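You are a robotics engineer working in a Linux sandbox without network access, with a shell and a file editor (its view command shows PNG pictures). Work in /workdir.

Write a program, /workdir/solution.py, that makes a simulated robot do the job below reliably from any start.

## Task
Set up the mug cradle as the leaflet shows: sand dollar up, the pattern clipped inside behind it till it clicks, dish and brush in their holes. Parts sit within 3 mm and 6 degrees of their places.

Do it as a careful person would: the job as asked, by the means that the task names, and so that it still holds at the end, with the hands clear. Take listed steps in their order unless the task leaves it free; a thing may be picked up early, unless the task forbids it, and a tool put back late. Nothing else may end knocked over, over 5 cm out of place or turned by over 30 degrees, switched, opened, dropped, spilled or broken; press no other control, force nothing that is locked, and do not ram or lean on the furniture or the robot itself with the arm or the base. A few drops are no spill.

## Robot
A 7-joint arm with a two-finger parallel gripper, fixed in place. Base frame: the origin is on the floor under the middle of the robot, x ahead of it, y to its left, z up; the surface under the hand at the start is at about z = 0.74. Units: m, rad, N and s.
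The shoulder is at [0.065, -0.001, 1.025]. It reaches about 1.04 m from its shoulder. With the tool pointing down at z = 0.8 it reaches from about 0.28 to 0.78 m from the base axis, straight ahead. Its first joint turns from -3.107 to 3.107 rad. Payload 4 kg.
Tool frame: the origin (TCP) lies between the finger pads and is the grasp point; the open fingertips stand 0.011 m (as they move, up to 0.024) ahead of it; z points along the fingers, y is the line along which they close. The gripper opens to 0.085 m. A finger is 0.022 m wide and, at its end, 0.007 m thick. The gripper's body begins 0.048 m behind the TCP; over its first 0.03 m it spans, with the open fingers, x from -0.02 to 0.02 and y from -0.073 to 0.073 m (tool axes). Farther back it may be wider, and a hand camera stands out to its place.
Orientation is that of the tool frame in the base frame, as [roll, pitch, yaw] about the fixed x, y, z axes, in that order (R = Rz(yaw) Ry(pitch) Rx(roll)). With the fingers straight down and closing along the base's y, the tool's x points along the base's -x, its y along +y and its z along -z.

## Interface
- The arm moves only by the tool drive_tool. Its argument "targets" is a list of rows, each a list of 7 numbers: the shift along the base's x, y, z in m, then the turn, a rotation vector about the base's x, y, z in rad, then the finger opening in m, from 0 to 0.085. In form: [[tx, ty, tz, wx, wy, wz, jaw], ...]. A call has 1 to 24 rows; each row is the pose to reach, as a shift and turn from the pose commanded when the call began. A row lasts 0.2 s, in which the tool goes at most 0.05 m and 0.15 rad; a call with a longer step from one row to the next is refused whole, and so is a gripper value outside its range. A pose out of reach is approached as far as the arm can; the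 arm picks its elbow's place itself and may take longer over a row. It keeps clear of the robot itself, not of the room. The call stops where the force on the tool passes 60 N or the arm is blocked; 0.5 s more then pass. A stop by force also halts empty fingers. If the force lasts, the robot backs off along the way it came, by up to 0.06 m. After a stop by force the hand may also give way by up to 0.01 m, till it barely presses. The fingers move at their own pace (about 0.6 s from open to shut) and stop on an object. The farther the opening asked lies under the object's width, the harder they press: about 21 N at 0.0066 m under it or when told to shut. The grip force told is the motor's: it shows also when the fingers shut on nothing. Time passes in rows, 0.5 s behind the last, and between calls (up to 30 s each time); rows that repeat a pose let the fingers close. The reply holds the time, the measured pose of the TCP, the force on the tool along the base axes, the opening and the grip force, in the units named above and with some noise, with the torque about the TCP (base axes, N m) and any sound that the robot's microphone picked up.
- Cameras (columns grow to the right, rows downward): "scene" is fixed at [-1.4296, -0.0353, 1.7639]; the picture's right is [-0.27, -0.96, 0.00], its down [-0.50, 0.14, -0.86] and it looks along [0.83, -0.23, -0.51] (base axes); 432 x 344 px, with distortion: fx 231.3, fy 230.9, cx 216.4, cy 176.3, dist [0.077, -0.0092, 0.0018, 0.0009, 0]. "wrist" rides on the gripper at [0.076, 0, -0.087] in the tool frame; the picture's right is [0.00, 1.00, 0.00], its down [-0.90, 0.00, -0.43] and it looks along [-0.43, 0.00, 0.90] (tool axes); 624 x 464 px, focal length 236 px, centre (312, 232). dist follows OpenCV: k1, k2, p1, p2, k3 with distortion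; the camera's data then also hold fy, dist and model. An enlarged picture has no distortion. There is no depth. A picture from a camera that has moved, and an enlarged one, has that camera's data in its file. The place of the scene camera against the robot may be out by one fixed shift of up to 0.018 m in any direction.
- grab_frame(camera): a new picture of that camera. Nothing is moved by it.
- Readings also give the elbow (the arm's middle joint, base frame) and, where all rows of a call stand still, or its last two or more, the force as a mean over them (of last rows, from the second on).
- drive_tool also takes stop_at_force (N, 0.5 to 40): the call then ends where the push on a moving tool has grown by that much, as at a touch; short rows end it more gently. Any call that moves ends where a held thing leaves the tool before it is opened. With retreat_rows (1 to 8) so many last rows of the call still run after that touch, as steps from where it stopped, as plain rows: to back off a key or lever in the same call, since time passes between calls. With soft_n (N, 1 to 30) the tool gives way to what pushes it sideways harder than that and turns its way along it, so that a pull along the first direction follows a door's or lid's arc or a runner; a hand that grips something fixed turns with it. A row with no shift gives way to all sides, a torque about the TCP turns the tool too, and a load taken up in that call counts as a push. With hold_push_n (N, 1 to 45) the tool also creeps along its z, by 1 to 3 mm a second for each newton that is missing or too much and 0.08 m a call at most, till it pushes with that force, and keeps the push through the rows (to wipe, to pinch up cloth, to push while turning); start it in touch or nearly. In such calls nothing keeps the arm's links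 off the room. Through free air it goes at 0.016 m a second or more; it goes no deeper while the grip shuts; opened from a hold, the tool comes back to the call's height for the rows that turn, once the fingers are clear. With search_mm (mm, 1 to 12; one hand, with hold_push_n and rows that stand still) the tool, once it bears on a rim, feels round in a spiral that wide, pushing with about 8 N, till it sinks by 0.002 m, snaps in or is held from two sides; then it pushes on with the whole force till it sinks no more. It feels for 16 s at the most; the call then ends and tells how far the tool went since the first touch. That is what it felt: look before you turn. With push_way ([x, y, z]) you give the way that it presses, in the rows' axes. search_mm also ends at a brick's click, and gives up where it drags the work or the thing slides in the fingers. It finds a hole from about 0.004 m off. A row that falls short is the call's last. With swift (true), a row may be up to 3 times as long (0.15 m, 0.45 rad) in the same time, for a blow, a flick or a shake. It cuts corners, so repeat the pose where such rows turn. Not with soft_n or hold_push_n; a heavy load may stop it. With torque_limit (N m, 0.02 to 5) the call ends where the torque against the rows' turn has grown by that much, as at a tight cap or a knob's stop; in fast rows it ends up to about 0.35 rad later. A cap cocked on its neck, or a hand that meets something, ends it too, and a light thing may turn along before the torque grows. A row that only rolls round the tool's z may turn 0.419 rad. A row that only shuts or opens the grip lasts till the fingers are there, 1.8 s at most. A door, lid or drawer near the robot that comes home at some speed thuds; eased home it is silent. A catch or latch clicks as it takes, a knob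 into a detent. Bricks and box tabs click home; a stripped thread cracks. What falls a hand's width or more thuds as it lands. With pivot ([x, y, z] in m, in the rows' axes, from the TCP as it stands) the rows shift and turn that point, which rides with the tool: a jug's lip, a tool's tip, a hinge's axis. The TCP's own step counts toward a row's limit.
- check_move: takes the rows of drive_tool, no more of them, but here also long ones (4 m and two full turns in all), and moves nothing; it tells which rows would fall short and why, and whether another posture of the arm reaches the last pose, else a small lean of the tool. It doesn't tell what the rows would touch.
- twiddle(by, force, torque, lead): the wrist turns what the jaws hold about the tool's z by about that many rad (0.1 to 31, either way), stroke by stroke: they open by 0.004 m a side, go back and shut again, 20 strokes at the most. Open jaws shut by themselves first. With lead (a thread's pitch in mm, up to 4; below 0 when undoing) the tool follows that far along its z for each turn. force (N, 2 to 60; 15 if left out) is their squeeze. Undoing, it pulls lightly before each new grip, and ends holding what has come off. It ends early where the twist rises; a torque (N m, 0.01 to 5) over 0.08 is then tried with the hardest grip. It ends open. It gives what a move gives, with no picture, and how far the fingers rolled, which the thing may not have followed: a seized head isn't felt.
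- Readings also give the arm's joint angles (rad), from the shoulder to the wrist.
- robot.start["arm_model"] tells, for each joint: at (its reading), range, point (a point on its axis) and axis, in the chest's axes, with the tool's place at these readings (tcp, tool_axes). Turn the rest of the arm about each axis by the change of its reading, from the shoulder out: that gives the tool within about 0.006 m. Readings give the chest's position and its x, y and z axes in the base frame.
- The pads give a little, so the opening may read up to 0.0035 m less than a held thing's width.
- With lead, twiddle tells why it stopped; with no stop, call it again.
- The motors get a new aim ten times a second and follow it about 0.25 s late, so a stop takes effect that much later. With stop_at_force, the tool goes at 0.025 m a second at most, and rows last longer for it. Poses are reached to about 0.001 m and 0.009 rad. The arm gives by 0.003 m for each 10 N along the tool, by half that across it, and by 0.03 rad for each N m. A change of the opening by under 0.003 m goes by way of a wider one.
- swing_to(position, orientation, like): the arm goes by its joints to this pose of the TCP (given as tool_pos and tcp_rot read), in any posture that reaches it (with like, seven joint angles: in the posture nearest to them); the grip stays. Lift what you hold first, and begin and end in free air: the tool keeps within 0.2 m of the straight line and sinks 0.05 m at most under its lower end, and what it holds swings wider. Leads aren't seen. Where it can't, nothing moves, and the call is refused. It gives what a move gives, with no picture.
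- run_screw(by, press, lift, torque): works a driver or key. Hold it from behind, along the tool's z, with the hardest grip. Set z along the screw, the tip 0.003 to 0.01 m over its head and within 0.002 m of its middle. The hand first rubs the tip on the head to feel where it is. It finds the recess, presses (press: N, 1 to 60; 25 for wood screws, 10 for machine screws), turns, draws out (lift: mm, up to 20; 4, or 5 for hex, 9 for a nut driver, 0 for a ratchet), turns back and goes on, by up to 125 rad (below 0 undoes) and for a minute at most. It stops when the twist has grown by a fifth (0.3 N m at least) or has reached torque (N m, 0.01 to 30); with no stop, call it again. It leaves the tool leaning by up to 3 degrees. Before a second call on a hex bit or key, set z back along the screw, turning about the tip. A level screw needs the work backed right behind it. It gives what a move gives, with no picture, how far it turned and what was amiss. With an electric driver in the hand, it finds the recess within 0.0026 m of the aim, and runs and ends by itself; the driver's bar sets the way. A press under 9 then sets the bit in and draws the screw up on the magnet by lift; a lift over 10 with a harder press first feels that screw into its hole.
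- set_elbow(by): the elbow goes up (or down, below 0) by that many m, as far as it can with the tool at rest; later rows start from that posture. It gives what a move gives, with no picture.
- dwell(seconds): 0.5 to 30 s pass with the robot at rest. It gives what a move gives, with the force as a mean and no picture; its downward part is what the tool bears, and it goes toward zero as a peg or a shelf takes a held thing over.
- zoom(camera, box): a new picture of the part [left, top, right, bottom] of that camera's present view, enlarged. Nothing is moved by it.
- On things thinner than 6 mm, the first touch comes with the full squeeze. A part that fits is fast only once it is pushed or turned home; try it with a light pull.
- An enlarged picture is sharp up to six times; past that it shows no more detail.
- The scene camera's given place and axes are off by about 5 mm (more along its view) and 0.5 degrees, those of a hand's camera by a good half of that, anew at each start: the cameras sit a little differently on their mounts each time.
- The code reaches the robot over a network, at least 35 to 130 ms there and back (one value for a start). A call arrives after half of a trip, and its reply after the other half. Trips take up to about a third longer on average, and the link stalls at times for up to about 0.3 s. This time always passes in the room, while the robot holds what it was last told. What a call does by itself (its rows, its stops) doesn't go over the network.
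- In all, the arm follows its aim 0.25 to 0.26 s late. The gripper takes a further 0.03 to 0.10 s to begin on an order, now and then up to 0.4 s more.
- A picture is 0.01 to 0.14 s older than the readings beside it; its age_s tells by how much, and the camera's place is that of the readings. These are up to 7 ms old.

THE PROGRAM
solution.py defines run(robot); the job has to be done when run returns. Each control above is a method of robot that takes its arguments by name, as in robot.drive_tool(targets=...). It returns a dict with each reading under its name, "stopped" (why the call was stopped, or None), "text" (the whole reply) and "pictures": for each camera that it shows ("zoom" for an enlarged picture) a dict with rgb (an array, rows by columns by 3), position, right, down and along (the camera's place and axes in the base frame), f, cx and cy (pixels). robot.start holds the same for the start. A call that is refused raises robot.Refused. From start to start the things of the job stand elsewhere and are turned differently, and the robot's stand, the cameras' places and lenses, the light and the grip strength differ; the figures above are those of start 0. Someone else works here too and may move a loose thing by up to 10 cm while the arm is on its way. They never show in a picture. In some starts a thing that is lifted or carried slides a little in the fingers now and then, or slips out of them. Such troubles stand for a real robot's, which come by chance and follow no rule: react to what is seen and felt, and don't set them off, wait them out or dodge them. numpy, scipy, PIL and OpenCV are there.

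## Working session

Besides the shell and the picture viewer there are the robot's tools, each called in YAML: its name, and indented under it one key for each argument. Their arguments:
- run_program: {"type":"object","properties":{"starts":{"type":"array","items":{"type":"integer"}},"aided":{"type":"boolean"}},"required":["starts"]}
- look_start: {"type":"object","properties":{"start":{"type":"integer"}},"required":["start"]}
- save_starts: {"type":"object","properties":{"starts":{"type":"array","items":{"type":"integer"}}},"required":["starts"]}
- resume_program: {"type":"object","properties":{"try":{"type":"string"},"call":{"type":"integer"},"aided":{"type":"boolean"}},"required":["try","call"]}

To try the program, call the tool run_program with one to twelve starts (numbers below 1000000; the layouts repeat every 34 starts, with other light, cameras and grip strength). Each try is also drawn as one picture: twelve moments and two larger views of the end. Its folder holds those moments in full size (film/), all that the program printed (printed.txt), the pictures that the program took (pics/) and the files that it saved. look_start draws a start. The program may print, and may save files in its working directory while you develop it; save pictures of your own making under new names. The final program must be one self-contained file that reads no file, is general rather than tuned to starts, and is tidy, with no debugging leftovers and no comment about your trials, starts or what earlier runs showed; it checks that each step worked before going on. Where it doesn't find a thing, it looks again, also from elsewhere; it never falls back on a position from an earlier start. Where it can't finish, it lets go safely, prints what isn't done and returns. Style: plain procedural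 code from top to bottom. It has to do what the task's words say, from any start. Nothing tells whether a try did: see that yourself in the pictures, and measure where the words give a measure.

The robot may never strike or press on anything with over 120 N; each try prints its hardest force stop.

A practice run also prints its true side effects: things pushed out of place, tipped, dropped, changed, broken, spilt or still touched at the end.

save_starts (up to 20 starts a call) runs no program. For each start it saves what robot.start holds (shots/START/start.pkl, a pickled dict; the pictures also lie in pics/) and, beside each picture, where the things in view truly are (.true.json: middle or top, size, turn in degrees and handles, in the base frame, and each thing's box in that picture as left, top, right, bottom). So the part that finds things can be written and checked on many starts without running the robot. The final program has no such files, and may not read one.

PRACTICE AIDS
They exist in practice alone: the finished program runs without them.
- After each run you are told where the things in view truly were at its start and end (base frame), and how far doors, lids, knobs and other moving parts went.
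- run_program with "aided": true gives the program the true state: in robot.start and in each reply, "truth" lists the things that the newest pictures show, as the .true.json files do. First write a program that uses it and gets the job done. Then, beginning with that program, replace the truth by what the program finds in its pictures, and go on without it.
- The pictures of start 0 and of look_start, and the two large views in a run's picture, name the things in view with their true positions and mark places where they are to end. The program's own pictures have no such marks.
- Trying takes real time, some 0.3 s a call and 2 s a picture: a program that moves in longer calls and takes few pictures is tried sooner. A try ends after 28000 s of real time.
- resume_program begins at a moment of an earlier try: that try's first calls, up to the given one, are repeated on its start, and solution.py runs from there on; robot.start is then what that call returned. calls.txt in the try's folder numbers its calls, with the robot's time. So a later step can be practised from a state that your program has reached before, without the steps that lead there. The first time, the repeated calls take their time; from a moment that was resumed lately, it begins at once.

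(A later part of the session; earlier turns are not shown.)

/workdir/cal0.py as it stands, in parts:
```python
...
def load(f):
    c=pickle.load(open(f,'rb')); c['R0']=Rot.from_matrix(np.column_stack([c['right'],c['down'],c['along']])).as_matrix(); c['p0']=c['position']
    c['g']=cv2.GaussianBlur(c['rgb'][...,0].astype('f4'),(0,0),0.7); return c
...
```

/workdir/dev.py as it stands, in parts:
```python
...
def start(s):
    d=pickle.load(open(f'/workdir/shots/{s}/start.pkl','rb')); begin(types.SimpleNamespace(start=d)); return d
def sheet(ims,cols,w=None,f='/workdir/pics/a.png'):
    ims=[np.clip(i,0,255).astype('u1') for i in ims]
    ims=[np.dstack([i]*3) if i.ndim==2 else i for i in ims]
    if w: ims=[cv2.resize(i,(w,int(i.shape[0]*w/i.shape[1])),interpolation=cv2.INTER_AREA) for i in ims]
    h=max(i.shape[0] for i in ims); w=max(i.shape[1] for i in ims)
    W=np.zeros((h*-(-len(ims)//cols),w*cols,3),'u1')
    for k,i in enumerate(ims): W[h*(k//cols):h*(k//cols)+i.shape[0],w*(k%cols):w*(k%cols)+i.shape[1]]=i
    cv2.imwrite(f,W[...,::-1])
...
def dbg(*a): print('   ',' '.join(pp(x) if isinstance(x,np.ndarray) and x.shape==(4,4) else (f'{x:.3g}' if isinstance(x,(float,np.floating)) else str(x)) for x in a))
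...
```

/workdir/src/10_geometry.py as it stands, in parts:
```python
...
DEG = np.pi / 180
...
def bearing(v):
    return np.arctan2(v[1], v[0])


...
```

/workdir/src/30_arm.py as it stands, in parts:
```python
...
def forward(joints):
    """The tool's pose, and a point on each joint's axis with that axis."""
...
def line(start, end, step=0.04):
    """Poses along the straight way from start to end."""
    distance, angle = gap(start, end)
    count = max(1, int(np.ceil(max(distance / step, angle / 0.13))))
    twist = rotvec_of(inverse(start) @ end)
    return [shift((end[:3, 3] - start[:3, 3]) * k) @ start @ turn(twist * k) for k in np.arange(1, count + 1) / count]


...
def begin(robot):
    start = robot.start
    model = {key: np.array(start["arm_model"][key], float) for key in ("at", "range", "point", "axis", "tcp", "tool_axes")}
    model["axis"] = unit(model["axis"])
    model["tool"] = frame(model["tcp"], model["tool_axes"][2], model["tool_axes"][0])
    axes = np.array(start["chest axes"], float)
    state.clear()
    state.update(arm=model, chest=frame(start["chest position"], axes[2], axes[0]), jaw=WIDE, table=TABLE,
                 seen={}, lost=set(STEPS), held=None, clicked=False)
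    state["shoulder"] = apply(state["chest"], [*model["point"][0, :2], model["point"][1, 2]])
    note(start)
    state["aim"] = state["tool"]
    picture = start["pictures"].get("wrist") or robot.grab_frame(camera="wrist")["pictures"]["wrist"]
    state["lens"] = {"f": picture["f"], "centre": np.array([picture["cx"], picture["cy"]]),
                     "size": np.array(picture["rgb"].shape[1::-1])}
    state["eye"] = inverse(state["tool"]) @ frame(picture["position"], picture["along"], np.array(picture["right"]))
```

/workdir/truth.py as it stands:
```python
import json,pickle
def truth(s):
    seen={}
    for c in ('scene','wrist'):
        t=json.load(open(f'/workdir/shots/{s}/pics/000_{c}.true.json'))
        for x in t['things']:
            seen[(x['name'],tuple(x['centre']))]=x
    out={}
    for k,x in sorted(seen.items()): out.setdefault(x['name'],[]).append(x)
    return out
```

run_program:
  starts: [0,1,3,4,5,7,8,9,10,11,12,13]
  aided: true

```text
start 0: the program ran to its end; ended at 467 s after 315 calls; force stops 0; side effects: none; picture: runs/021_start0/film.png
truly, at the start (base frame, m): cradle base middle [0.327, 0.411, 0.75], turned -150.0 degrees; notched saddle middle [0.049, 0.691, 0.779], turned -54.0 degrees; red peg middle [0.081, 0.546, 0.787], turned -54.0 degrees; notched saddle middle [0.085, 0.642, 0.779], turned -54.0 degrees; red peg middle [0.178, 0.618, 0.787], turned -54.0 degrees; frosted glass mug middle [0.489, 0.233, 0.805], turned -25.0 degrees; paint dish middle [0.451, 0.126, 0.77], turned -45.0 degrees; cradle parts board middle [0.091, 0.634, 0.749], turned -54.0 degrees
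truly, at the end (base frame, m): cradle base middle [0.327, 0.411, 0.75], turned -150.0 degrees; notched saddle middle [0.322, 0.421, 0.783], turned -150.0 degrees; notched saddle middle [0.366, 0.447, 0.783], turned -150.0 degrees; frosted glass mug middle [0.362, 0.421, 0.837], turned 120.0 degrees; paint dish middle [0.225, 0.41, 0.762], turned 105.0 degrees; cradle parts board middle [0.091, 0.634, 0.749], turned -54.0 degrees
CRASH  67, in call
           ~~~~~~~~~~~~^^
Refused: it found no way there; nothing moved

start 1: the program ran to its end; ended at 357 s after 235 calls; force stops 0; side effects: none; picture: runs/021_start1/film.png
truly, at the start (base frame, m): cradle base middle [0.468, 0.07, 0.75], turned -90.0 degrees; notched saddle middle [0.459, 0.465, 0.779], turned -99.0 degrees; notched saddle middle [0.45, 0.405, 0.779], turned -99.0 degrees; frosted glass mug middle [0.461, -0.181, 0.805], turned -70.0 degrees; paint dish middle [0.358, -0.23, 0.77], turned -90.0 degrees; chubby blue brush middle [0.363, -0.32, 0.821], turned -90.0 degrees; pattern clip middle [0.555, -0.305, 0.816], turned -90.0 degrees; mug board middle [0.448, -0.23, 0.789], turned -90.0 degrees; leaflet middle [0.743, 0.046, 0.873], turned -88.0 degrees
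truly, at the end (base frame, m): cradle base middle [0.468, 0.07, 0.75], turned -90.0 degrees; notched saddle middle [0.456, 0.07, 0.783], turned -90.0 degrees; red peg middle [0.546, 0.088, 0.791], turned -149.0 degrees; notched saddle middle [0.456, 0.122, 0.783], turned -90.0 degrees; red peg middle [0.456, 0.162, 0.791], turned -89.0 degrees; frosted glass mug middle [0.477, 0.106, 0.837], turned 180.0 degrees; paint dish middle [0.418, -0.018, 0.762], turned 180.0 degrees; chubby blue brush middle [0.528, -0.028, 0.825], turned -79.0 degrees; pattern clip middle [0.456, 0.086, 0.889], turned 180.0 degrees; cradle parts board middle [0.449, 0.395, 0.749], turned -98.0 degrees; leaflet middle [0.743, 0.046, 0.873], turned -88.0 degrees
not done: []

start 3: the program ran to its end; ended at 275 s after 189 calls; force stops 0; side effects: none; picture: runs/021_start3/film.png
truly, at the start (base frame, m): cradle base middle [0.347, 0.404, 0.75], turned -51.0 degrees; notched saddle middle [0.123, 0.707, 0.779], turned -44.0 degrees; red peg middle [0.178, 0.569, 0.787], turned -44.0 degrees; notched saddle middle [0.166, 0.665, 0.779], turned -44.0 degrees; red peg middle [0.262, 0.655, 0.787], turned -44.0 degrees; frosted glass mug middle [0.602, 0.282, 0.805], turned -31.0 degrees; paint dish middle [0.552, 0.18, 0.77], turned -51.0 degrees; chubby blue brush middle [0.612, 0.113, 0.821], turned -51.0 degrees; pattern clip middle [0.753, 0.244, 0.816], turned -51.0 degrees; cradle parts board middle [0.173, 0.658, 0.749], turned -44.0 degrees
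truly, at the end (base frame, m): cradle base middle [0.347, 0.404, 0.75], turned -51.0 degrees; notched saddle middle [0.338, 0.396, 0.784], turned 129.0 degrees; red peg middle [0.396, 0.466, 0.791], turned -55.0 degrees; notched saddle middle [0.305, 0.436, 0.783], turned -51.0 degrees; red peg middle [0.279, 0.467, 0.791], turned -16.0 degrees; frosted glass mug middle [0.33, 0.437, 0.837], turned -141.0 degrees; paint dish middle [0.552, 0.18, 0.77], turned -51.0 degrees; chubby blue brush middle [0.612, 0.112, 0.821], turned -51.0 degrees; pattern clip middle [0.327, 0.409, 0.889], turned -140.0 degrees; cradle parts board middle [0.173, 0.658, 0.749], turned -44.0 degrees
truly, parts that move: brown carton back bottom flap turns from 90 (shut) to 0 (open) degrees: 0 at the start, 0 to 0 on the way, 0 at the end
CRASH  67, in call
           ~~~~~~~~~~~~^^
Refused: it found no way there; nothing moved

start 4: the program ran to its end; ended at 2 s after 3 calls; force stops 0; side effects: none; picture: runs/021_start4/film.png
truly, at the start (base frame, m): cradle base middle [0.332, 0.561, 0.75], turned -132.0 degrees; notched saddle middle [0.056, 0.773, 0.779], turned -49.0 degrees; red peg middle [0.1, 0.632, 0.787], turned -49.0 degrees; notched saddle middle [0.096, 0.728, 0.779], turned -49.0 degrees; red peg middle [0.19, 0.711, 0.787], turned -49.0 degrees; frosted glass mug middle [0.489, 0.38, 0.805], turned -24.0 degrees; paint dish middle [0.452, 0.272, 0.77], turned -44.0 degrees; chubby blue brush middle [0.521, 0.213, 0.821], turned -44.0 degrees; pattern clip middle [0.643, 0.361, 0.816], turned -44.0 degrees
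truly, at the end (base frame, m): cradle base middle [0.332, 0.561, 0.75], turned -132.0 degrees; notched saddle middle [0.056, 0.773, 0.779], turned -49.0 degrees; red peg middle [0.1, 0.632, 0.787], turned -49.0 degrees; notched saddle middle [0.096, 0.728, 0.779], turned -49.0 degrees; red peg middle [0.19, 0.711, 0.787], turned -49.0 degrees; frosted glass mug middle [0.489, 0.38, 0.805], turned -24.0 degrees; paint dish middle [0.452, 0.272, 0.77], turned -44.0 degrees; chubby blue brush middle [0.521, 0.213, 0.821], turned -44.0 degrees; pattern clip middle [0.643, 0.361, 0.816], turned -44.0 degrees
CRASH  67, in call
           ~~~~~~~~~~~~^^
Refused: it found no way there; nothing moved

start 5: the program ran to its end; ended at 291 s after 207 calls; force stops 0; side effects: none; picture: runs/021_start5/film.png
truly, at the start (base frame, m): cradle base middle [0.419, 0.391, 0.75], turned -35.0 degrees; notched saddle middle [0.117, 0.628, 0.779], turned -39.0 degrees; notched saddle middle [0.164, 0.59, 0.779], turned -39.0 degrees; red peg middle [0.26, 0.59, 0.787], turned -39.0 degrees; frosted glass mug middle [0.599, 0.201, 0.805], turned -25.0 degrees; paint dish middle [0.561, 0.093, 0.77], turned -45.0 degrees; chubby blue brush middle [0.628, 0.033, 0.821], turned -45.0 degrees; pattern clip middle [0.753, 0.18, 0.816], turned -45.0 degrees; leaflet middle [0.617, 0.576, 0.873], turned -45.0 degrees; mug board middle [0.624, 0.157, 0.789], turned -45.0 degrees
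truly, at the end (base frame, m): cradle base middle [0.419, 0.391, 0.75], turned -35.0 degrees; notched saddle middle [0.413, 0.381, 0.783], turned -35.0 degrees; red peg middle [0.337, 0.433, 0.791], turned -32.0 degrees; notched saddle middle [0.37, 0.411, 0.783], turned -35.0 degrees; red peg middle [0.449, 0.464, 0.791], turned -34.0 degrees; frosted glass mug middle [0.394, 0.419, 0.837], turned -125.0 degrees; paint dish middle [0.561, 0.093, 0.77], turned -45.0 degrees; chubby blue brush middle [0.628, 0.033, 0.821], turned -45.0 degrees; pattern clip middle [0.398, 0.391, 0.889], turned -125.0 degrees; cradle parts board middle [0.172, 0.584, 0.749], turned -39.0 degrees; leaflet middle [0.617, 0.576, 0.873], turned -45.0 degrees
not done: ['mug', 'dish', 'brush']

start 7: the program ran to its end; ended at 388 s after 261 calls; force stops 0; side effects: none; picture: runs/021_start7/film.png
truly, at the start (base frame, m): cradle base middle [0.434, 0.195, 0.75], turned -92.0 degrees; notched saddle middle [0.504, 0.589, 0.779], turned -99.0 degrees; red peg middle [0.425, 0.465, 0.787], turned -99.0 degrees; notched saddle middle [0.495, 0.53, 0.779], turned -99.0 degrees; red peg middle [0.543, 0.447, 0.787], turned -99.0 degrees; frosted glass mug middle [0.543, -0.081, 0.805], turned -77.0 degrees; paint dish middle [0.434, -0.117, 0.77], turned -97.0 degrees; chubby blue brush middle [0.428, -0.207, 0.821], turned -97.0 degrees; pattern clip middle [0.603, -0.228, 0.798], turned 97.0 degrees; mug board middle [0.524, -0.128, 0.789], turned -97.0 degrees
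truly, at the end (base frame, m): cradle base middle [0.434, 0.195, 0.75], turned -92.0 degrees; notched saddle middle [0.422, 0.195, 0.783], turned 88.0 degrees; red peg middle [0.425, 0.287, 0.791], turned -131.0 degrees; notched saddle middle [0.424, 0.248, 0.783], turned 88.0 degrees; red peg middle [0.512, 0.21, 0.791], turned -129.0 degrees; frosted glass mug middle [0.443, 0.226, 0.837], turned 178.0 degrees; paint dish middle [0.381, 0.108, 0.762], turned -169.0 degrees; chubby blue brush middle [0.49, 0.095, 0.825], turned -89.0 degrees; pattern clip middle [0.422, 0.208, 0.889], turned 178.0 degrees; cradle parts board middle [0.493, 0.52, 0.749], turned -99.0 degrees
not done: ['mug']

start 8: the program ran to its end; ended at 7 s after 3 calls; force stops 0; side effects: none; picture: runs/021_start8/film.png
truly, at the start (base frame, m): cradle base middle [0.411, 0.453, 0.75], turned 132.0 degrees; notched saddle middle [0.113, 0.733, 0.779], turned -51.0 degrees; red peg middle [0.151, 0.59, 0.787], turned -51.0 degrees; notched saddle middle [0.151, 0.686, 0.779], turned -51.0 degrees; red peg middle [0.244, 0.666, 0.787], turned -51.0 degrees; frosted glass mug middle [0.6, 0.293, 0.805], turned -22.0 degrees; paint dish middle [0.567, 0.183, 0.77], turned -42.0 degrees; chubby blue brush middle [0.637, 0.126, 0.821], turned -42.0 degrees; pattern clip middle [0.755, 0.279, 0.816], turned -42.0 degrees; cradle parts board middle [0.157, 0.679, 0.749], turned -51.0 degrees
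truly, at the end (base frame, m): cradle base middle [0.411, 0.453, 0.75], turned 132.0 degrees; notched saddle middle [0.113, 0.733, 0.779], turned -51.0 degrees; red peg middle [0.151, 0.59, 0.787], turned -51.0 degrees; notched saddle middle [0.151, 0.686, 0.779], turned -51.0 degrees; red peg middle [0.244, 0.666, 0.787], turned -51.0 degrees; frosted glass mug middle [0.6, 0.293, 0.805], turned -22.0 degrees; paint dish middle [0.567, 0.183, 0.77], turned -42.0 degrees; chubby blue brush middle [0.637, 0.126, 0.821], turned -42.0 degrees; pattern clip middle [0.755, 0.279, 0.816], turned -42.0 degrees
CRASH  67, in call
           ~~~~~~~~~~~~^^
Refused: it found no way there; nothing moved

start 9: the program ran to its end; ended at 450 s after 289 calls; force stops 0; side effects: none; picture: runs/021_start9/film.png
truly, at the start (base frame, m): cradle base middle [0.468, 0.07, 0.75], turned -90.0 degrees; notched saddle middle [0.44, 0.471, 0.779], turned -78.0 degrees; red peg middle [0.408, 0.327, 0.787], turned -78.0 degrees; notched saddle middle [0.452, 0.413, 0.779], turned -78.0 degrees; red peg middle [0.526, 0.351, 0.787], turned -78.0 degrees; frosted glass mug middle [0.527, -0.176, 0.805], turned 174.0 degrees; paint dish middle [0.391, -0.219, 0.77], turned -86.0 degrees; chubby blue brush middle [0.402, -0.308, 0.821], turned -86.0 degrees; pattern clip middle [0.593, -0.28, 0.816], turned -86.0 degrees; mug board middle [0.481, -0.213, 0.789], turned -86.0 degrees
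truly, at the end (base frame, m): cradle base middle [0.468, 0.07, 0.75], turned -90.0 degrees; notched saddle middle [0.456, 0.07, 0.783], turned -90.0 degrees; red peg middle [0.456, 0.162, 0.791], turned -89.0 degrees; notched saddle middle [0.456, 0.122, 0.783], turned -90.0 degrees; frosted glass mug middle [0.476, 0.106, 0.837], turned 180.0 degrees; paint dish middle [0.419, -0.018, 0.762], turned -176.0 degrees; chubby blue brush middle [0.483, 0.02, 0.783], turned 66.0 degrees; pattern clip middle [0.456, 0.087, 0.889], turned -180.0 degrees
not done: ['brush']

start 10: the program ran to its end; ended at 318 s after 215 calls; force stops 0; side effects: none; picture: runs/021_start10/film.png
truly, at the start (base frame, m): cradle base middle [0.317, 0.416, 0.75], turned -45.0 degrees; notched saddle middle [0.014, 0.696, 0.779], turned -50.0 degrees; red peg middle [0.054, 0.554, 0.787], turned -50.0 degrees; notched saddle middle [0.052, 0.65, 0.779], turned -50.0 degrees; red peg middle [0.147, 0.631, 0.787], turned -50.0 degrees; frosted glass mug middle [0.511, 0.264, 0.805], turned -27.0 degrees; paint dish middle [0.468, 0.158, 0.77], turned -47.0 degrees; chubby blue brush middle [0.533, 0.096, 0.821], turned -47.0 degrees; pattern clip middle [0.676, 0.243, 0.798], turned -46.0 degrees; mug board middle [0.535, 0.22, 0.789], turned -47.0 degrees; leaflet middle [0.542, 0.612, 0.873], turned -46.0 degrees
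truly, at the end (base frame, m): cradle base middle [0.317, 0.416, 0.75], turned -45.0 degrees; notched saddle middle [0.31, 0.405, 0.784], turned 135.0 degrees; red peg middle [0.243, 0.472, 0.791], turned -97.0 degrees; notched saddle middle [0.269, 0.446, 0.784], turned -45.0 degrees; frosted glass mug middle [0.306, 0.438, 0.832], turned -135.0 degrees; paint dish middle [0.468, 0.158, 0.77], turned -47.0 degrees; chubby blue brush middle [0.533, 0.096, 0.821], turned -47.0 degrees; pattern clip middle [0.719, 0.289, 0.748], turned -8.0 degrees; mug board middle [0.534, 0.219, 0.789], turned -47.0 degrees; orange t-shirt middle [0.902, 0.465, 0.781], its own corners (two of the hem, then the upper outer ends) [[0.912, 0.43, 0.745], [0.874, 0.477, 0.746], [0.814, 0.513, 0.745], [0.972, 0.445, 0.745]], the middle of its top edge [0.873, 0.484, 0.802], 16% lying open; grey shirt basket middle [0.893, 0.469, 0.77], turned -45.0 degrees; leaflet middle [0.542, 0.612, 0.873], turned -46.0 degrees
CRASH eck_hold(reply)
    ~~~~~~~~~~^^^^^^^
  File "solution.py", line 278, in check_hold
    raise Trouble(f"the {name} slipped out of the fingers")
<run_path>.Trouble: the clip slipped out of the fingers

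start 11: the program ran to its end; ended at 313 s after 211 calls; force stops 0; side effects: none; picture: runs/021_start11/film.png
truly, at the start (base frame, m): cradle base middle [0.252, 0.431, 0.75], turned 70.0 degrees; notched saddle middle [-0.026, 0.714, 0.779], turned -36.0 degrees; red peg middle [0.048, 0.586, 0.787], turned -36.0 degrees; notched saddle middle [0.022, 0.679, 0.779], turned -36.0 degrees; red peg middle [0.118, 0.684, 0.787], turned -36.0 degrees; frosted glass mug middle [0.465, 0.278, 0.805], turned -26.0 degrees; paint dish middle [0.425, 0.171, 0.77], turned -46.0 degrees; chubby blue brush middle [0.491, 0.109, 0.821], turned -46.0 degrees; pattern clip middle [0.619, 0.254, 0.816], turned -46.0 degrees; cradle parts board middle [0.031, 0.673, 0.749], turned -36.0 degrees
truly, at the end (base frame, m): cradle base middle [0.252, 0.431, 0.75], turned 70.0 degrees; notched saddle middle [0.264, 0.427, 0.784], turned -111.0 degrees; red peg middle [0.174, 0.441, 0.791], turned -67.0 degrees; notched saddle middle [0.246, 0.378, 0.783], turned -110.0 degrees; red peg middle [0.231, 0.341, 0.791], turned -85.0 degrees; frosted glass mug middle [0.233, 0.401, 0.837], turned -21.0 degrees; paint dish middle [0.425, 0.17, 0.77], turned -46.0 degrees; chubby blue brush middle [0.491, 0.109, 0.821], turned -46.0 degrees; pattern clip middle [0.258, 0.412, 0.89], turned -21.0 degrees; cradle parts board middle [0.031, 0.673, 0.749], turned -36.0 degrees
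truly, parts that move: brown carton back bottom flap turns from 90 (shut) to 0 (open) degrees: 0 at the start, 0 to 0 on the way, 0 at the end
not done: ['mug', 'dish', 'brush']

start 12: the program ran to its end; ended at 292 s after 190 calls; force stops 0; side effects: none; picture: runs/021_start12/film.png
truly, at the start (base frame, m): cradle base middle [0.332, 0.42, 0.75], turned -127.0 degrees; notched saddle middle [0.0, 0.652, 0.779], turned -33.0 degrees; red peg middle [0.081, 0.529, 0.787], turned -33.0 degrees; notched saddle middle [0.05, 0.62, 0.779], turned -33.0 degrees; red peg middle [0.146, 0.63, 0.787], turned -33.0 degrees; frosted glass mug middle [0.488, 0.233, 0.805], turned -27.0 degrees; paint dish middle [0.446, 0.127, 0.77], turned -47.0 degrees; chubby blue brush middle [0.511, 0.065, 0.821], turned -47.0 degrees; pattern clip middle [0.641, 0.206, 0.816], turned -47.0 degrees; mug board middle [0.512, 0.188, 0.789], turned -47.0 degrees
truly, at the end (base frame, m): cradle base middle [0.332, 0.42, 0.75], turned -128.0 degrees; notched saddle middle [0.323, 0.428, 0.783], turned -127.0 degrees; red peg middle [0.405, 0.387, 0.791], turned -60.0 degrees; notched saddle middle [0.354, 0.469, 0.783], turned -127.0 degrees; red peg middle [0.379, 0.5, 0.791], turned -40.0 degrees; frosted glass mug middle [0.36, 0.443, 0.837], turned 143.0 degrees; paint dish middle [0.446, 0.127, 0.77], turned -47.0 degrees; chubby blue brush middle [0.51, 0.064, 0.821], turned -47.0 degrees; pattern clip middle [0.332, 0.44, 0.889], turned 143.0 degrees; cradle parts board middle [0.059, 0.615, 0.749], turned -33.0 degrees; leaflet middle [0.539, 0.618, 0.873], turned -49.0 degrees
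CRASH  67, in call
           ~~~~~~~~~~~~^^
Refused: it found no way there; nothing moved

start 13: the program ran to its end; ended at 26 s after 16 calls; force stops 0; side effects: none; picture: runs/021_start13/film.png
truly, at the start (base frame, m): cradle base middle [0.26, 0.391, 0.75], turned 132.0 degrees; notched saddle middle [0.03, 0.711, 0.779], turned -49.0 degrees; red peg middle [0.073, 0.57, 0.787], turned -49.0 degrees; notched saddle middle [0.07, 0.666, 0.779], turned -49.0 degrees; red peg middle [0.164, 0.648, 0.787], turned -49.0 degrees; frosted glass mug middle [0.503, 0.253, 0.805], turned -23.0 degrees; paint dish middle [0.469, 0.144, 0.77], turned -43.0 degrees; chubby blue brush middle [0.539, 0.086, 0.821], turned -43.0 degrees; pattern clip middle [0.658, 0.238, 0.816], turned -43.0 degrees; leaflet middle [0.515, 0.633, 0.873], turned -41.0 degrees; mug board middle [0.53, 0.21, 0.789], turned -43.0 degrees
truly, at the end (base frame, m): cradle base middle [0.26, 0.391, 0.75], turned 132.0 degrees; notched saddle middle [0.03, 0.711, 0.779], turned -49.0 degrees; red peg middle [0.073, 0.57, 0.787], turned -49.0 degrees; notched saddle middle [0.07, 0.666, 0.779], turned -49.0 degrees; red peg middle [0.164, 0.648, 0.787], turned -49.0 degrees; frosted glass mug middle [0.503, 0.253, 0.805], turned -23.0 degrees; paint dish middle [0.469, 0.144, 0.77], turned -43.0 degrees; chubby blue brush middle [0.539, 0.086, 0.821], turned -43.0 degrees; pattern clip middle [0.658, 0.238, 0.816], turned -43.0 degrees; cradle parts board middle [0.076, 0.658, 0.749], turned -49.0 degrees
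CRASH  67, in call
           ~~~~~~~~~~~~^^
Refused: it found no way there; nothing moved
```

```bash
cd /workdir; for s in 0 3 4 8 12 13; do echo == $s; grep -B3 REFUSED runs/021_start$s/dbg.txt | cut -c1-150| tail -3; tail -4 runs/021_start$s/log.txt | sed -E 's/F\[.*g[0-9.]+ q/q/' | cut -c1-330; done
```

```text
== 0
[c311 v100] travel 11 0 0.1891 [ 1.88  0.66 -0.    1.06  0.02  1.22 -0.11]
[c313 v101] travel 11 0 0.1885 [2.28 0.63 0.   1.12 0.5  1.3  0.37]
[c315 v101] REFUSED swing_to it found no way there; nothing moved
312 drive 13  t463.8 p[-0.1236, 0.601, 1.0065] q[ 1.7  0.7 -0.4  1.1  0.3  1.2 -0.3]  ['mean force: [0.09, 0.15, 0.01]'] look_round/look_from/travel/drive
313 zoom 0 {'camera': 'wrist', 'box': [80, 0, 545, 346]}  install/find/look_round/snap
314 drive 13  t467.2 p[-0.2195, 0.5412, 1.0395] q[ 1.9  0.8 -0.8  1.1  1.   1.5  0.1]  ['mean force: [-0.19, 0.15, 0.26]'] look_round/look_from/travel/drive
315 swing_to REFUSED it found no way there; nothing moved look_round/look_from/travel/swing
== 3
[c185 v62] travel 13 0 0.05197 [ 1.08  0.25  0.    1.74  0.13  0.98 -0.63]
[c187 v63] travel 11 0 0.05183 [ 1.6   0.25  0.    1.8   0.61  1.16 -0.28]
[c189 v63] REFUSED swing_to it found no way there; nothing moved
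186 drive 15  t271.4 p[0.2966, 0.3767, 0.9987] q[ 0.7  0.3 -0.4  1.7  0.3  1.  -0.8]  ['mean force: [-0.11, 0.21, -0.52]'] look_round/look_from/travel/drive
187 zoom 0 {'camera': 'wrist', 'box': [100, 0, 525, 316]}  install/inspect/look_round/snap
188 drive 13  t274.7 p[0.2084, 0.39, 1.0232] q[ 1.1  0.3 -0.6  1.8  0.8  1.3 -0.4]  ['mean force: [0.25, -0.45, -0.05]'] look_round/look_from/travel/drive
189 swing_to REFUSED it found no way there; nothing moved look_round/look_from/travel/swing
== 4
[c1 v0] travel 14 0 0.27 [ 1.84 -0.02  0.    1.69  0.09  1.08 -0.22]
[c1 v0]    ! ["out of reach, approached as far as the arm can: row 2 (row 2: the arm would meet the robot's body; short by 0.005 m and 0.122 rad)"]
[c3 v0] REFUSED swing_to it found no way there; nothing moved
1 grab_ 0 {'camera': 'wrist'}  run/survey/first_sight/snap
2 drive 16  t1.5 p[-0.0266, 0.3752, 1.0696] q[ 1.5  0.2 -0.4  1.6  0.1  1.4  1.3]  ["out of reach, approached as far as the arm can: row 2 (row 2: the arm would meet the robot's body; short by 0.005 m and 0.122 rad)"] overview/look_from/travel/drive
3 swing_to REFUSED it found no way there; nothing moved overview/look_from/travel/swing
== 8
[c1 v0] travel 15 0 0.2458 [ 1.7  -0.04  0.    1.71  0.09  1.08 -0.23]
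[c3 v0] REFUSED swing_to it found no way there; nothing moved
1 grab_ 0 {'camera': 'wrist'}  run/survey/first_sight/snap
2 drive 17  t7.3 p[0.0289, 0.4131, 1.1298] q[ 0.1  0.1 -1.7  1.7  0.3  1.1 -0.4]  ['mean force: [0.25, -0.38, 0.3]'] overview/look_from/travel/drive
3 swing_to REFUSED it found no way there; nothing moved overview/look_from/travel/swing
== 12
[c186 v65] lower [0.41 1.04 0.64] [ 0.7 -1.  -1.1]
[c188 v65] travel 11 0 0.02026 [1.55 0.25 0.   1.75 0.54 1.15 0.16]
[c190 v65] REFUSED swing_to it found no way there; nothing moved
187 drive 2  t286.0 p[0.3065, 0.4067, 0.9116] q[ 0.8  0.4 -0.3  2.   0.5  0.4 -0.6]  ['mean force: [-0.07, -0.12, -0.48]'] clip_on/release/set_jaw/drive
188 drive 9  t288.4 p[0.2875, 0.3836, 0.9553] q[ 0.7  0.2 -0.4  2.   0.4  0.5 -0.5]  ['mean force: [-0.31, 0.05, 0.5]'] clip_on/release/back_off/drive
189 drive 13  t291.6 p[0.2138, 0.402, 1.0291] q[ 1.1  0.3 -0.6  1.7  0.7  1.3  0. ]  ['mean force: [0.31, 0.15, 0.21]'] look_round/look_from/travel/drive
190 swing_to REFUSED it found no way there; nothing moved look_round/look_from/travel/swing
== 13
[c12 v7] travel 15 0 0.1119 [ 1.76  0.69  0.    1.47  0.52  1.42 -2.01]
[c14 v8] travel 15 0 0.1117 [ 1.72  0.21  0.    1.74  0.07  0.85 -0.19]
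[c16 v8] REFUSED swing_to it found no way there; nothing moved
13 drive 17  t21.4 p[0.1283, 0.4415, 0.9281] q[ 1.8  0.7 -0.   1.5  0.5  1.4 -2. ]  ['mean force: [-0.28, -0.08, 0.29]'] survey/look_from/travel/drive
14 zoom 0 {'camera': 'wrist', 'box': [89, 40, 487, 336]}  run/run/survey/snap
15 drive 17  t25.5 p[0.0052, 0.4815, 1.032] q[ 1.2  0.3 -0.6  1.7  0.3  0.9 -0.4]  ['mean force: [0.26, -0.07, -0.18]'] survey/look_from/travel/drive
16 swing_to REFUSED it found no way there; nothing moved survey/look_from/travel/swing
```

```bash
cd /workdir && ls runs/021_start4 runs/021_start4/film; python3 -c "
import cv2
im=cv2.imread('runs/021_start12/film.png'); print(im.shape)"; python3 - <<'E'
import pickle
d=pickle.load(open('/workdir/shots/4/start.pkl','rb')); print(d['text'][:900]); print(d['arm_model'])
E
```

```text
runs/021_start4:
calls.txt
dbg.txt
film
film.png
log.txt
pics
printed.txt
solution.py
views.pkl

runs/021_start4/film:
00_0s.png
01_0s.png
02_0s.png
03_0s.png
04_0s.png
05_0s.png
06_2s.png
07_2s.png
08_2s.png
09_2s.png
10_2s.png
11_2s.png
(1000, 1280, 3)
t: 0.0
tool_pos: [-0.0266, 0.3752, 1.0696]
tcp_rot: [-3.142, 0.0, -3.141]
contact_force: [-0.5, 0.6, 0.2]
wrist_torque: [-0.01, -0.02, 0.03]
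opening: 0.0853
grip_force: 0.0
joint angles: [1.491, 0.204, -0.377, 1.567, 0.077, 1.384, 1.265]
elbow: [0.0712, 0.0812, 1.4355]
chest position: [-0.0, 0.0001, 1.0249]
chest axes: [[1.0, 0.0, 0.0], [0.0, 1.0, 0.0], [0.0, 0.0, 1.0]]
{'at': [1.49086, 0.20473, -0.37769, 1.568, 0.07662, 1.38335, 1.26624], 'range': [[-3.05433, 3.05433], [-2.19911, 2.19911], [-3.05433, 3.05433], [0.03491, 2.53073], [-3.05433, 3.05433], [-2.04204, 2.04204], [-3.05433, 3.05433]], 'point': [[0.06, 0.0, -0.1284], [0.0654, -0.0004, 0.0], [0.0751, 0.0417, 0.206], [0.0725, 0.0825, 0.4125], [0.0049, 0.276, 0.3741], [-0.0265, 0.3752, 0.3544], [-0.0266, 0.3752, 0.1869]], 'axis': [[0.0, 0.0, 1.0], [-0.9968, 0.0799, 0.0], [-0.0162, -0.2026, -0.9791], [-0.9554, -0.2857, 0.0749], [0.2948, -0.9372, 0.1862], [-0.9539, -0.3001, -0.0002], [-0.0001, -0.0002, 1.0]], 'slides': [False, False, False, False, False, False, False], 'tcp': [-0.0266, 0.3752, 0.0449], 'tool_axes': [[-1.0, -0.0002, -0.0001], [-0.0002, 1.0, 0.0002], [0.0001, 0.0002, -1.0]]}
```

View /workdir/runs/021_start12/film.png

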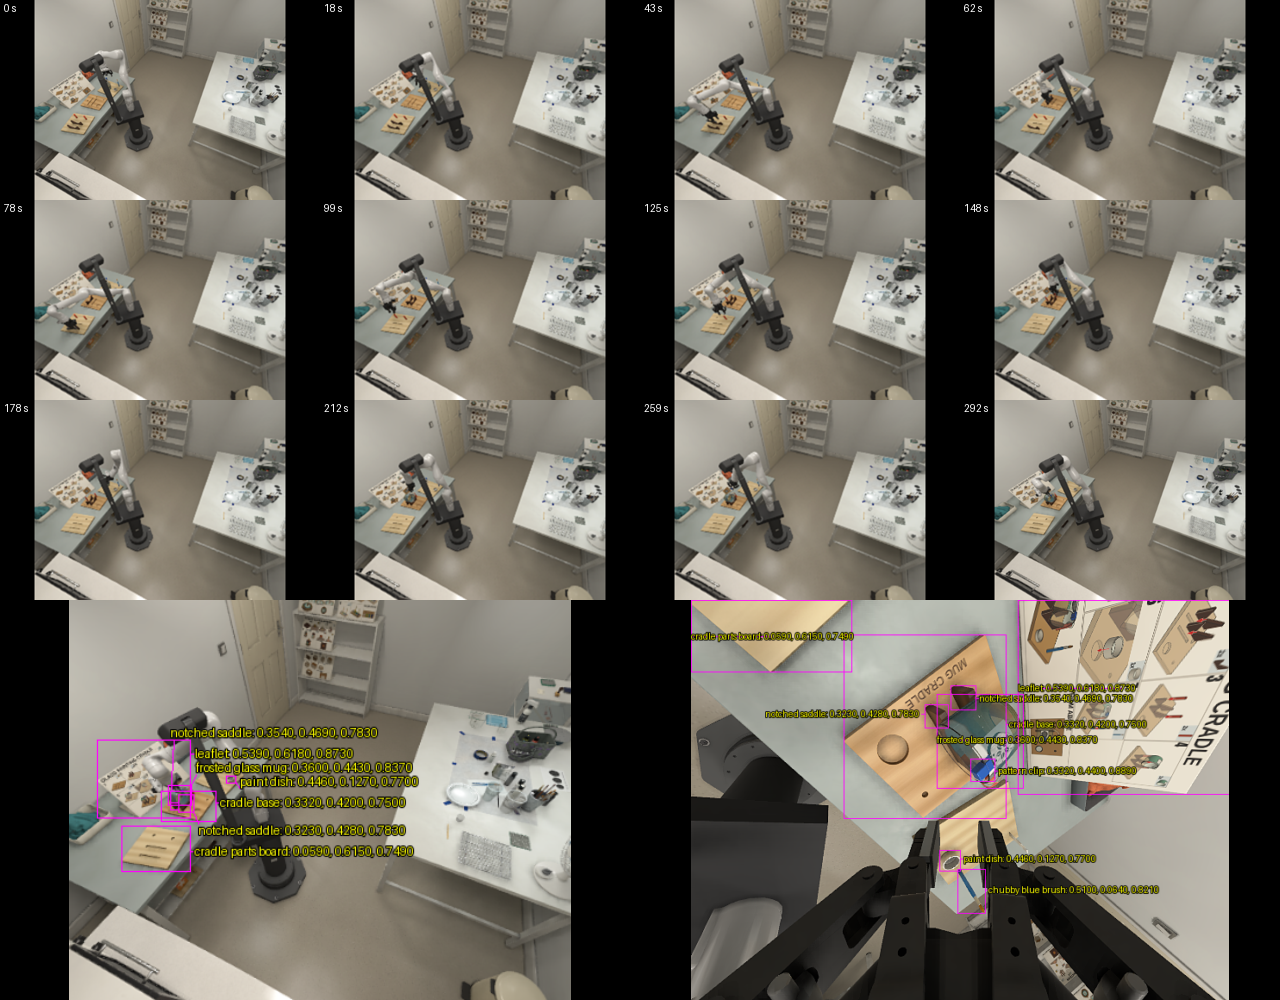

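```bash
cd /workdir && cat > t4.py <<'E'
from dev import *
import re
start(4)
im=np.full((800,700,3),255,'u1')
def el(q): return forward(np.array(q))[1][3]
def px(p): return (int((p[0]+0.2)*1000),int((0.48-p[1])*1000))
for x in range(-200,500,100): cv2.line(im,(x+200,0),(x+200,800),(200,200,200)); cv2.putText(im,str(x),(x+202,12),0,0.4,(0,0,0))
for y in range(-300,500,100): cv2.line(im,(0,480-y),(700,480-y),(200,200,200)); cv2.putText(im,str(y),(2,478-y),0,0.4,(0,0,0))
for D in glob.glob('runs/021*'):
    L={int(l.split()[0]):l for l in open(D+'/log.txt')}
    for l in open(D+'/dbg.txt'):
        m=re.match(r'\[c(\d+) v\d+\] travel (\d+).*\[(.*)\]',l)
        if m:
            c=int(m[1])+1+(int(m[2])+2>24); q=[float(x) for x in m[3].split()]
            a=re.search(r' q\[(.*?)\]',L.get(c,''))
            if a and 'stopped' not in L[c] and 'swing' not in L[c]:
                qa=[float(x) for x in a[1].split()]; e,f=el(q),el(qa)
                bad=abs(qa[2]-q[2])>0.15
                cv2.circle(im,px(f),2,(0,150,0),-1)
                if bad: cv2.line(im,px(e),px(f),(255,0,0)); cv2.circle(im,px(e),3,(255,0,0),-1)
for s in range(34):
    d=start(s); cv2.circle(im,px(d['elbow']),3,(0,0,255),-1)
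sheet([im],1)
E
python3 t4.py
```

```text
(no output)
```

View /workdir/pics/a.png

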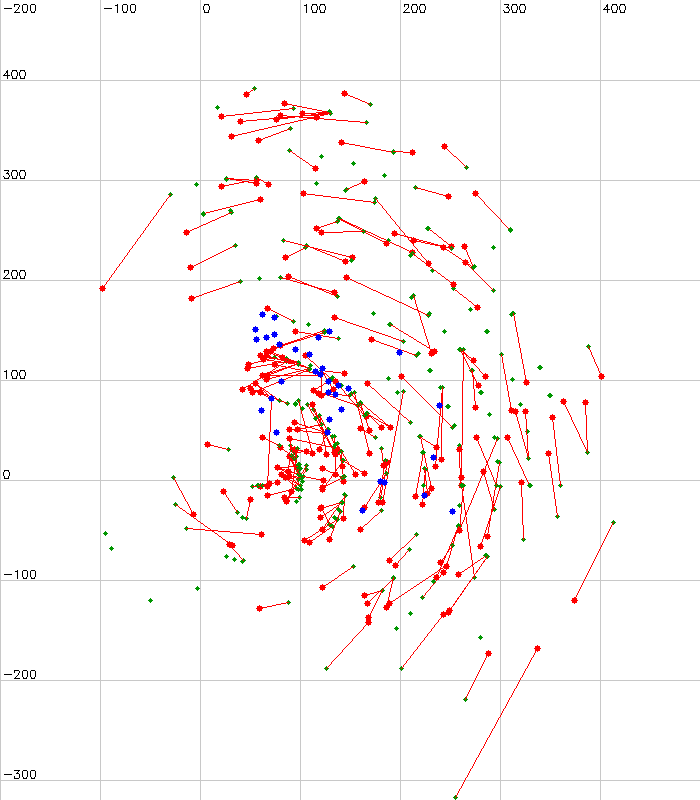

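```bash
cd /workdir && cat > t4.py <<'E'
from dev import *
P={s:start(s)['pictures']['scene'] for s in range(34)}
az={s:bearing(p['position']) for s,p in P.items()}
o=sorted(az,key=lambda s:az[s]%(2*np.pi)); print([(s,int(az[s]/DEG)) for s in o])
ims=[]
for s in (o[0],o[8],o[17],o[-1]):
    p=P[s]; R=np.array([p['right'],p['down'],p['along']]); K=np.array([[p['f'],0,p['cx']],[0,p.get('fy',p['f']),p['cy']],[0,0,1]])
    def pr(q): return cv2.projectPoints((np.atleast_2d(q)-p['position'])@R.T,np.zeros(3),np.zeros(3),K,np.array(p.get('dist',[0]*5),float))[0][:,0]
    c=pr([0,0.05,1.25])[0]; h=abs(pr([0,0,0.8])[0,1]-pr([0,0,1.7])[0,1]); sc=700/h; lo=c-np.array([225,350])/sc
    im=cv2.warpAffine(p['rgb'],np.array([[sc,0,-sc*lo[0]],[0,sc,-sc*lo[1]]]),(450,700),flags=cv2.INTER_CUBIC)
    for z in np.arange(0.8,1.71,0.1):
        q=(pr([-0.08,0.12,z])[0]-lo)*sc; cv2.circle(im,(int(q[0]),int(q[1])),3,(0,255,0),-1); cv2.putText(im,f'{z:.1f}',(int(q[0])+5,int(q[1])),0,0.4,(255,255,0))
    ims.append(im)
sheet(ims,4)
E
python3 t4.py
```

```text
[(7, 98), (9, 106), (8, 121), (18, 124), (32, 131), (31, 138), (10, 148), (22, 150), (12, 178), (0, -178), (16, -177), (1, -110), (2, -110), (6, -78), (4, -74), (3, -73), (26, -73), (33, -72), (13, -72), (11, -69), (14, -68), (24, -65), (28, -64), (15, -64), (5, -62), (23, -61), (30, -61), (29, -60), (19, -60), (17, -58), (21, -58), (20, -52), (27, -52), (25, -51)]
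```

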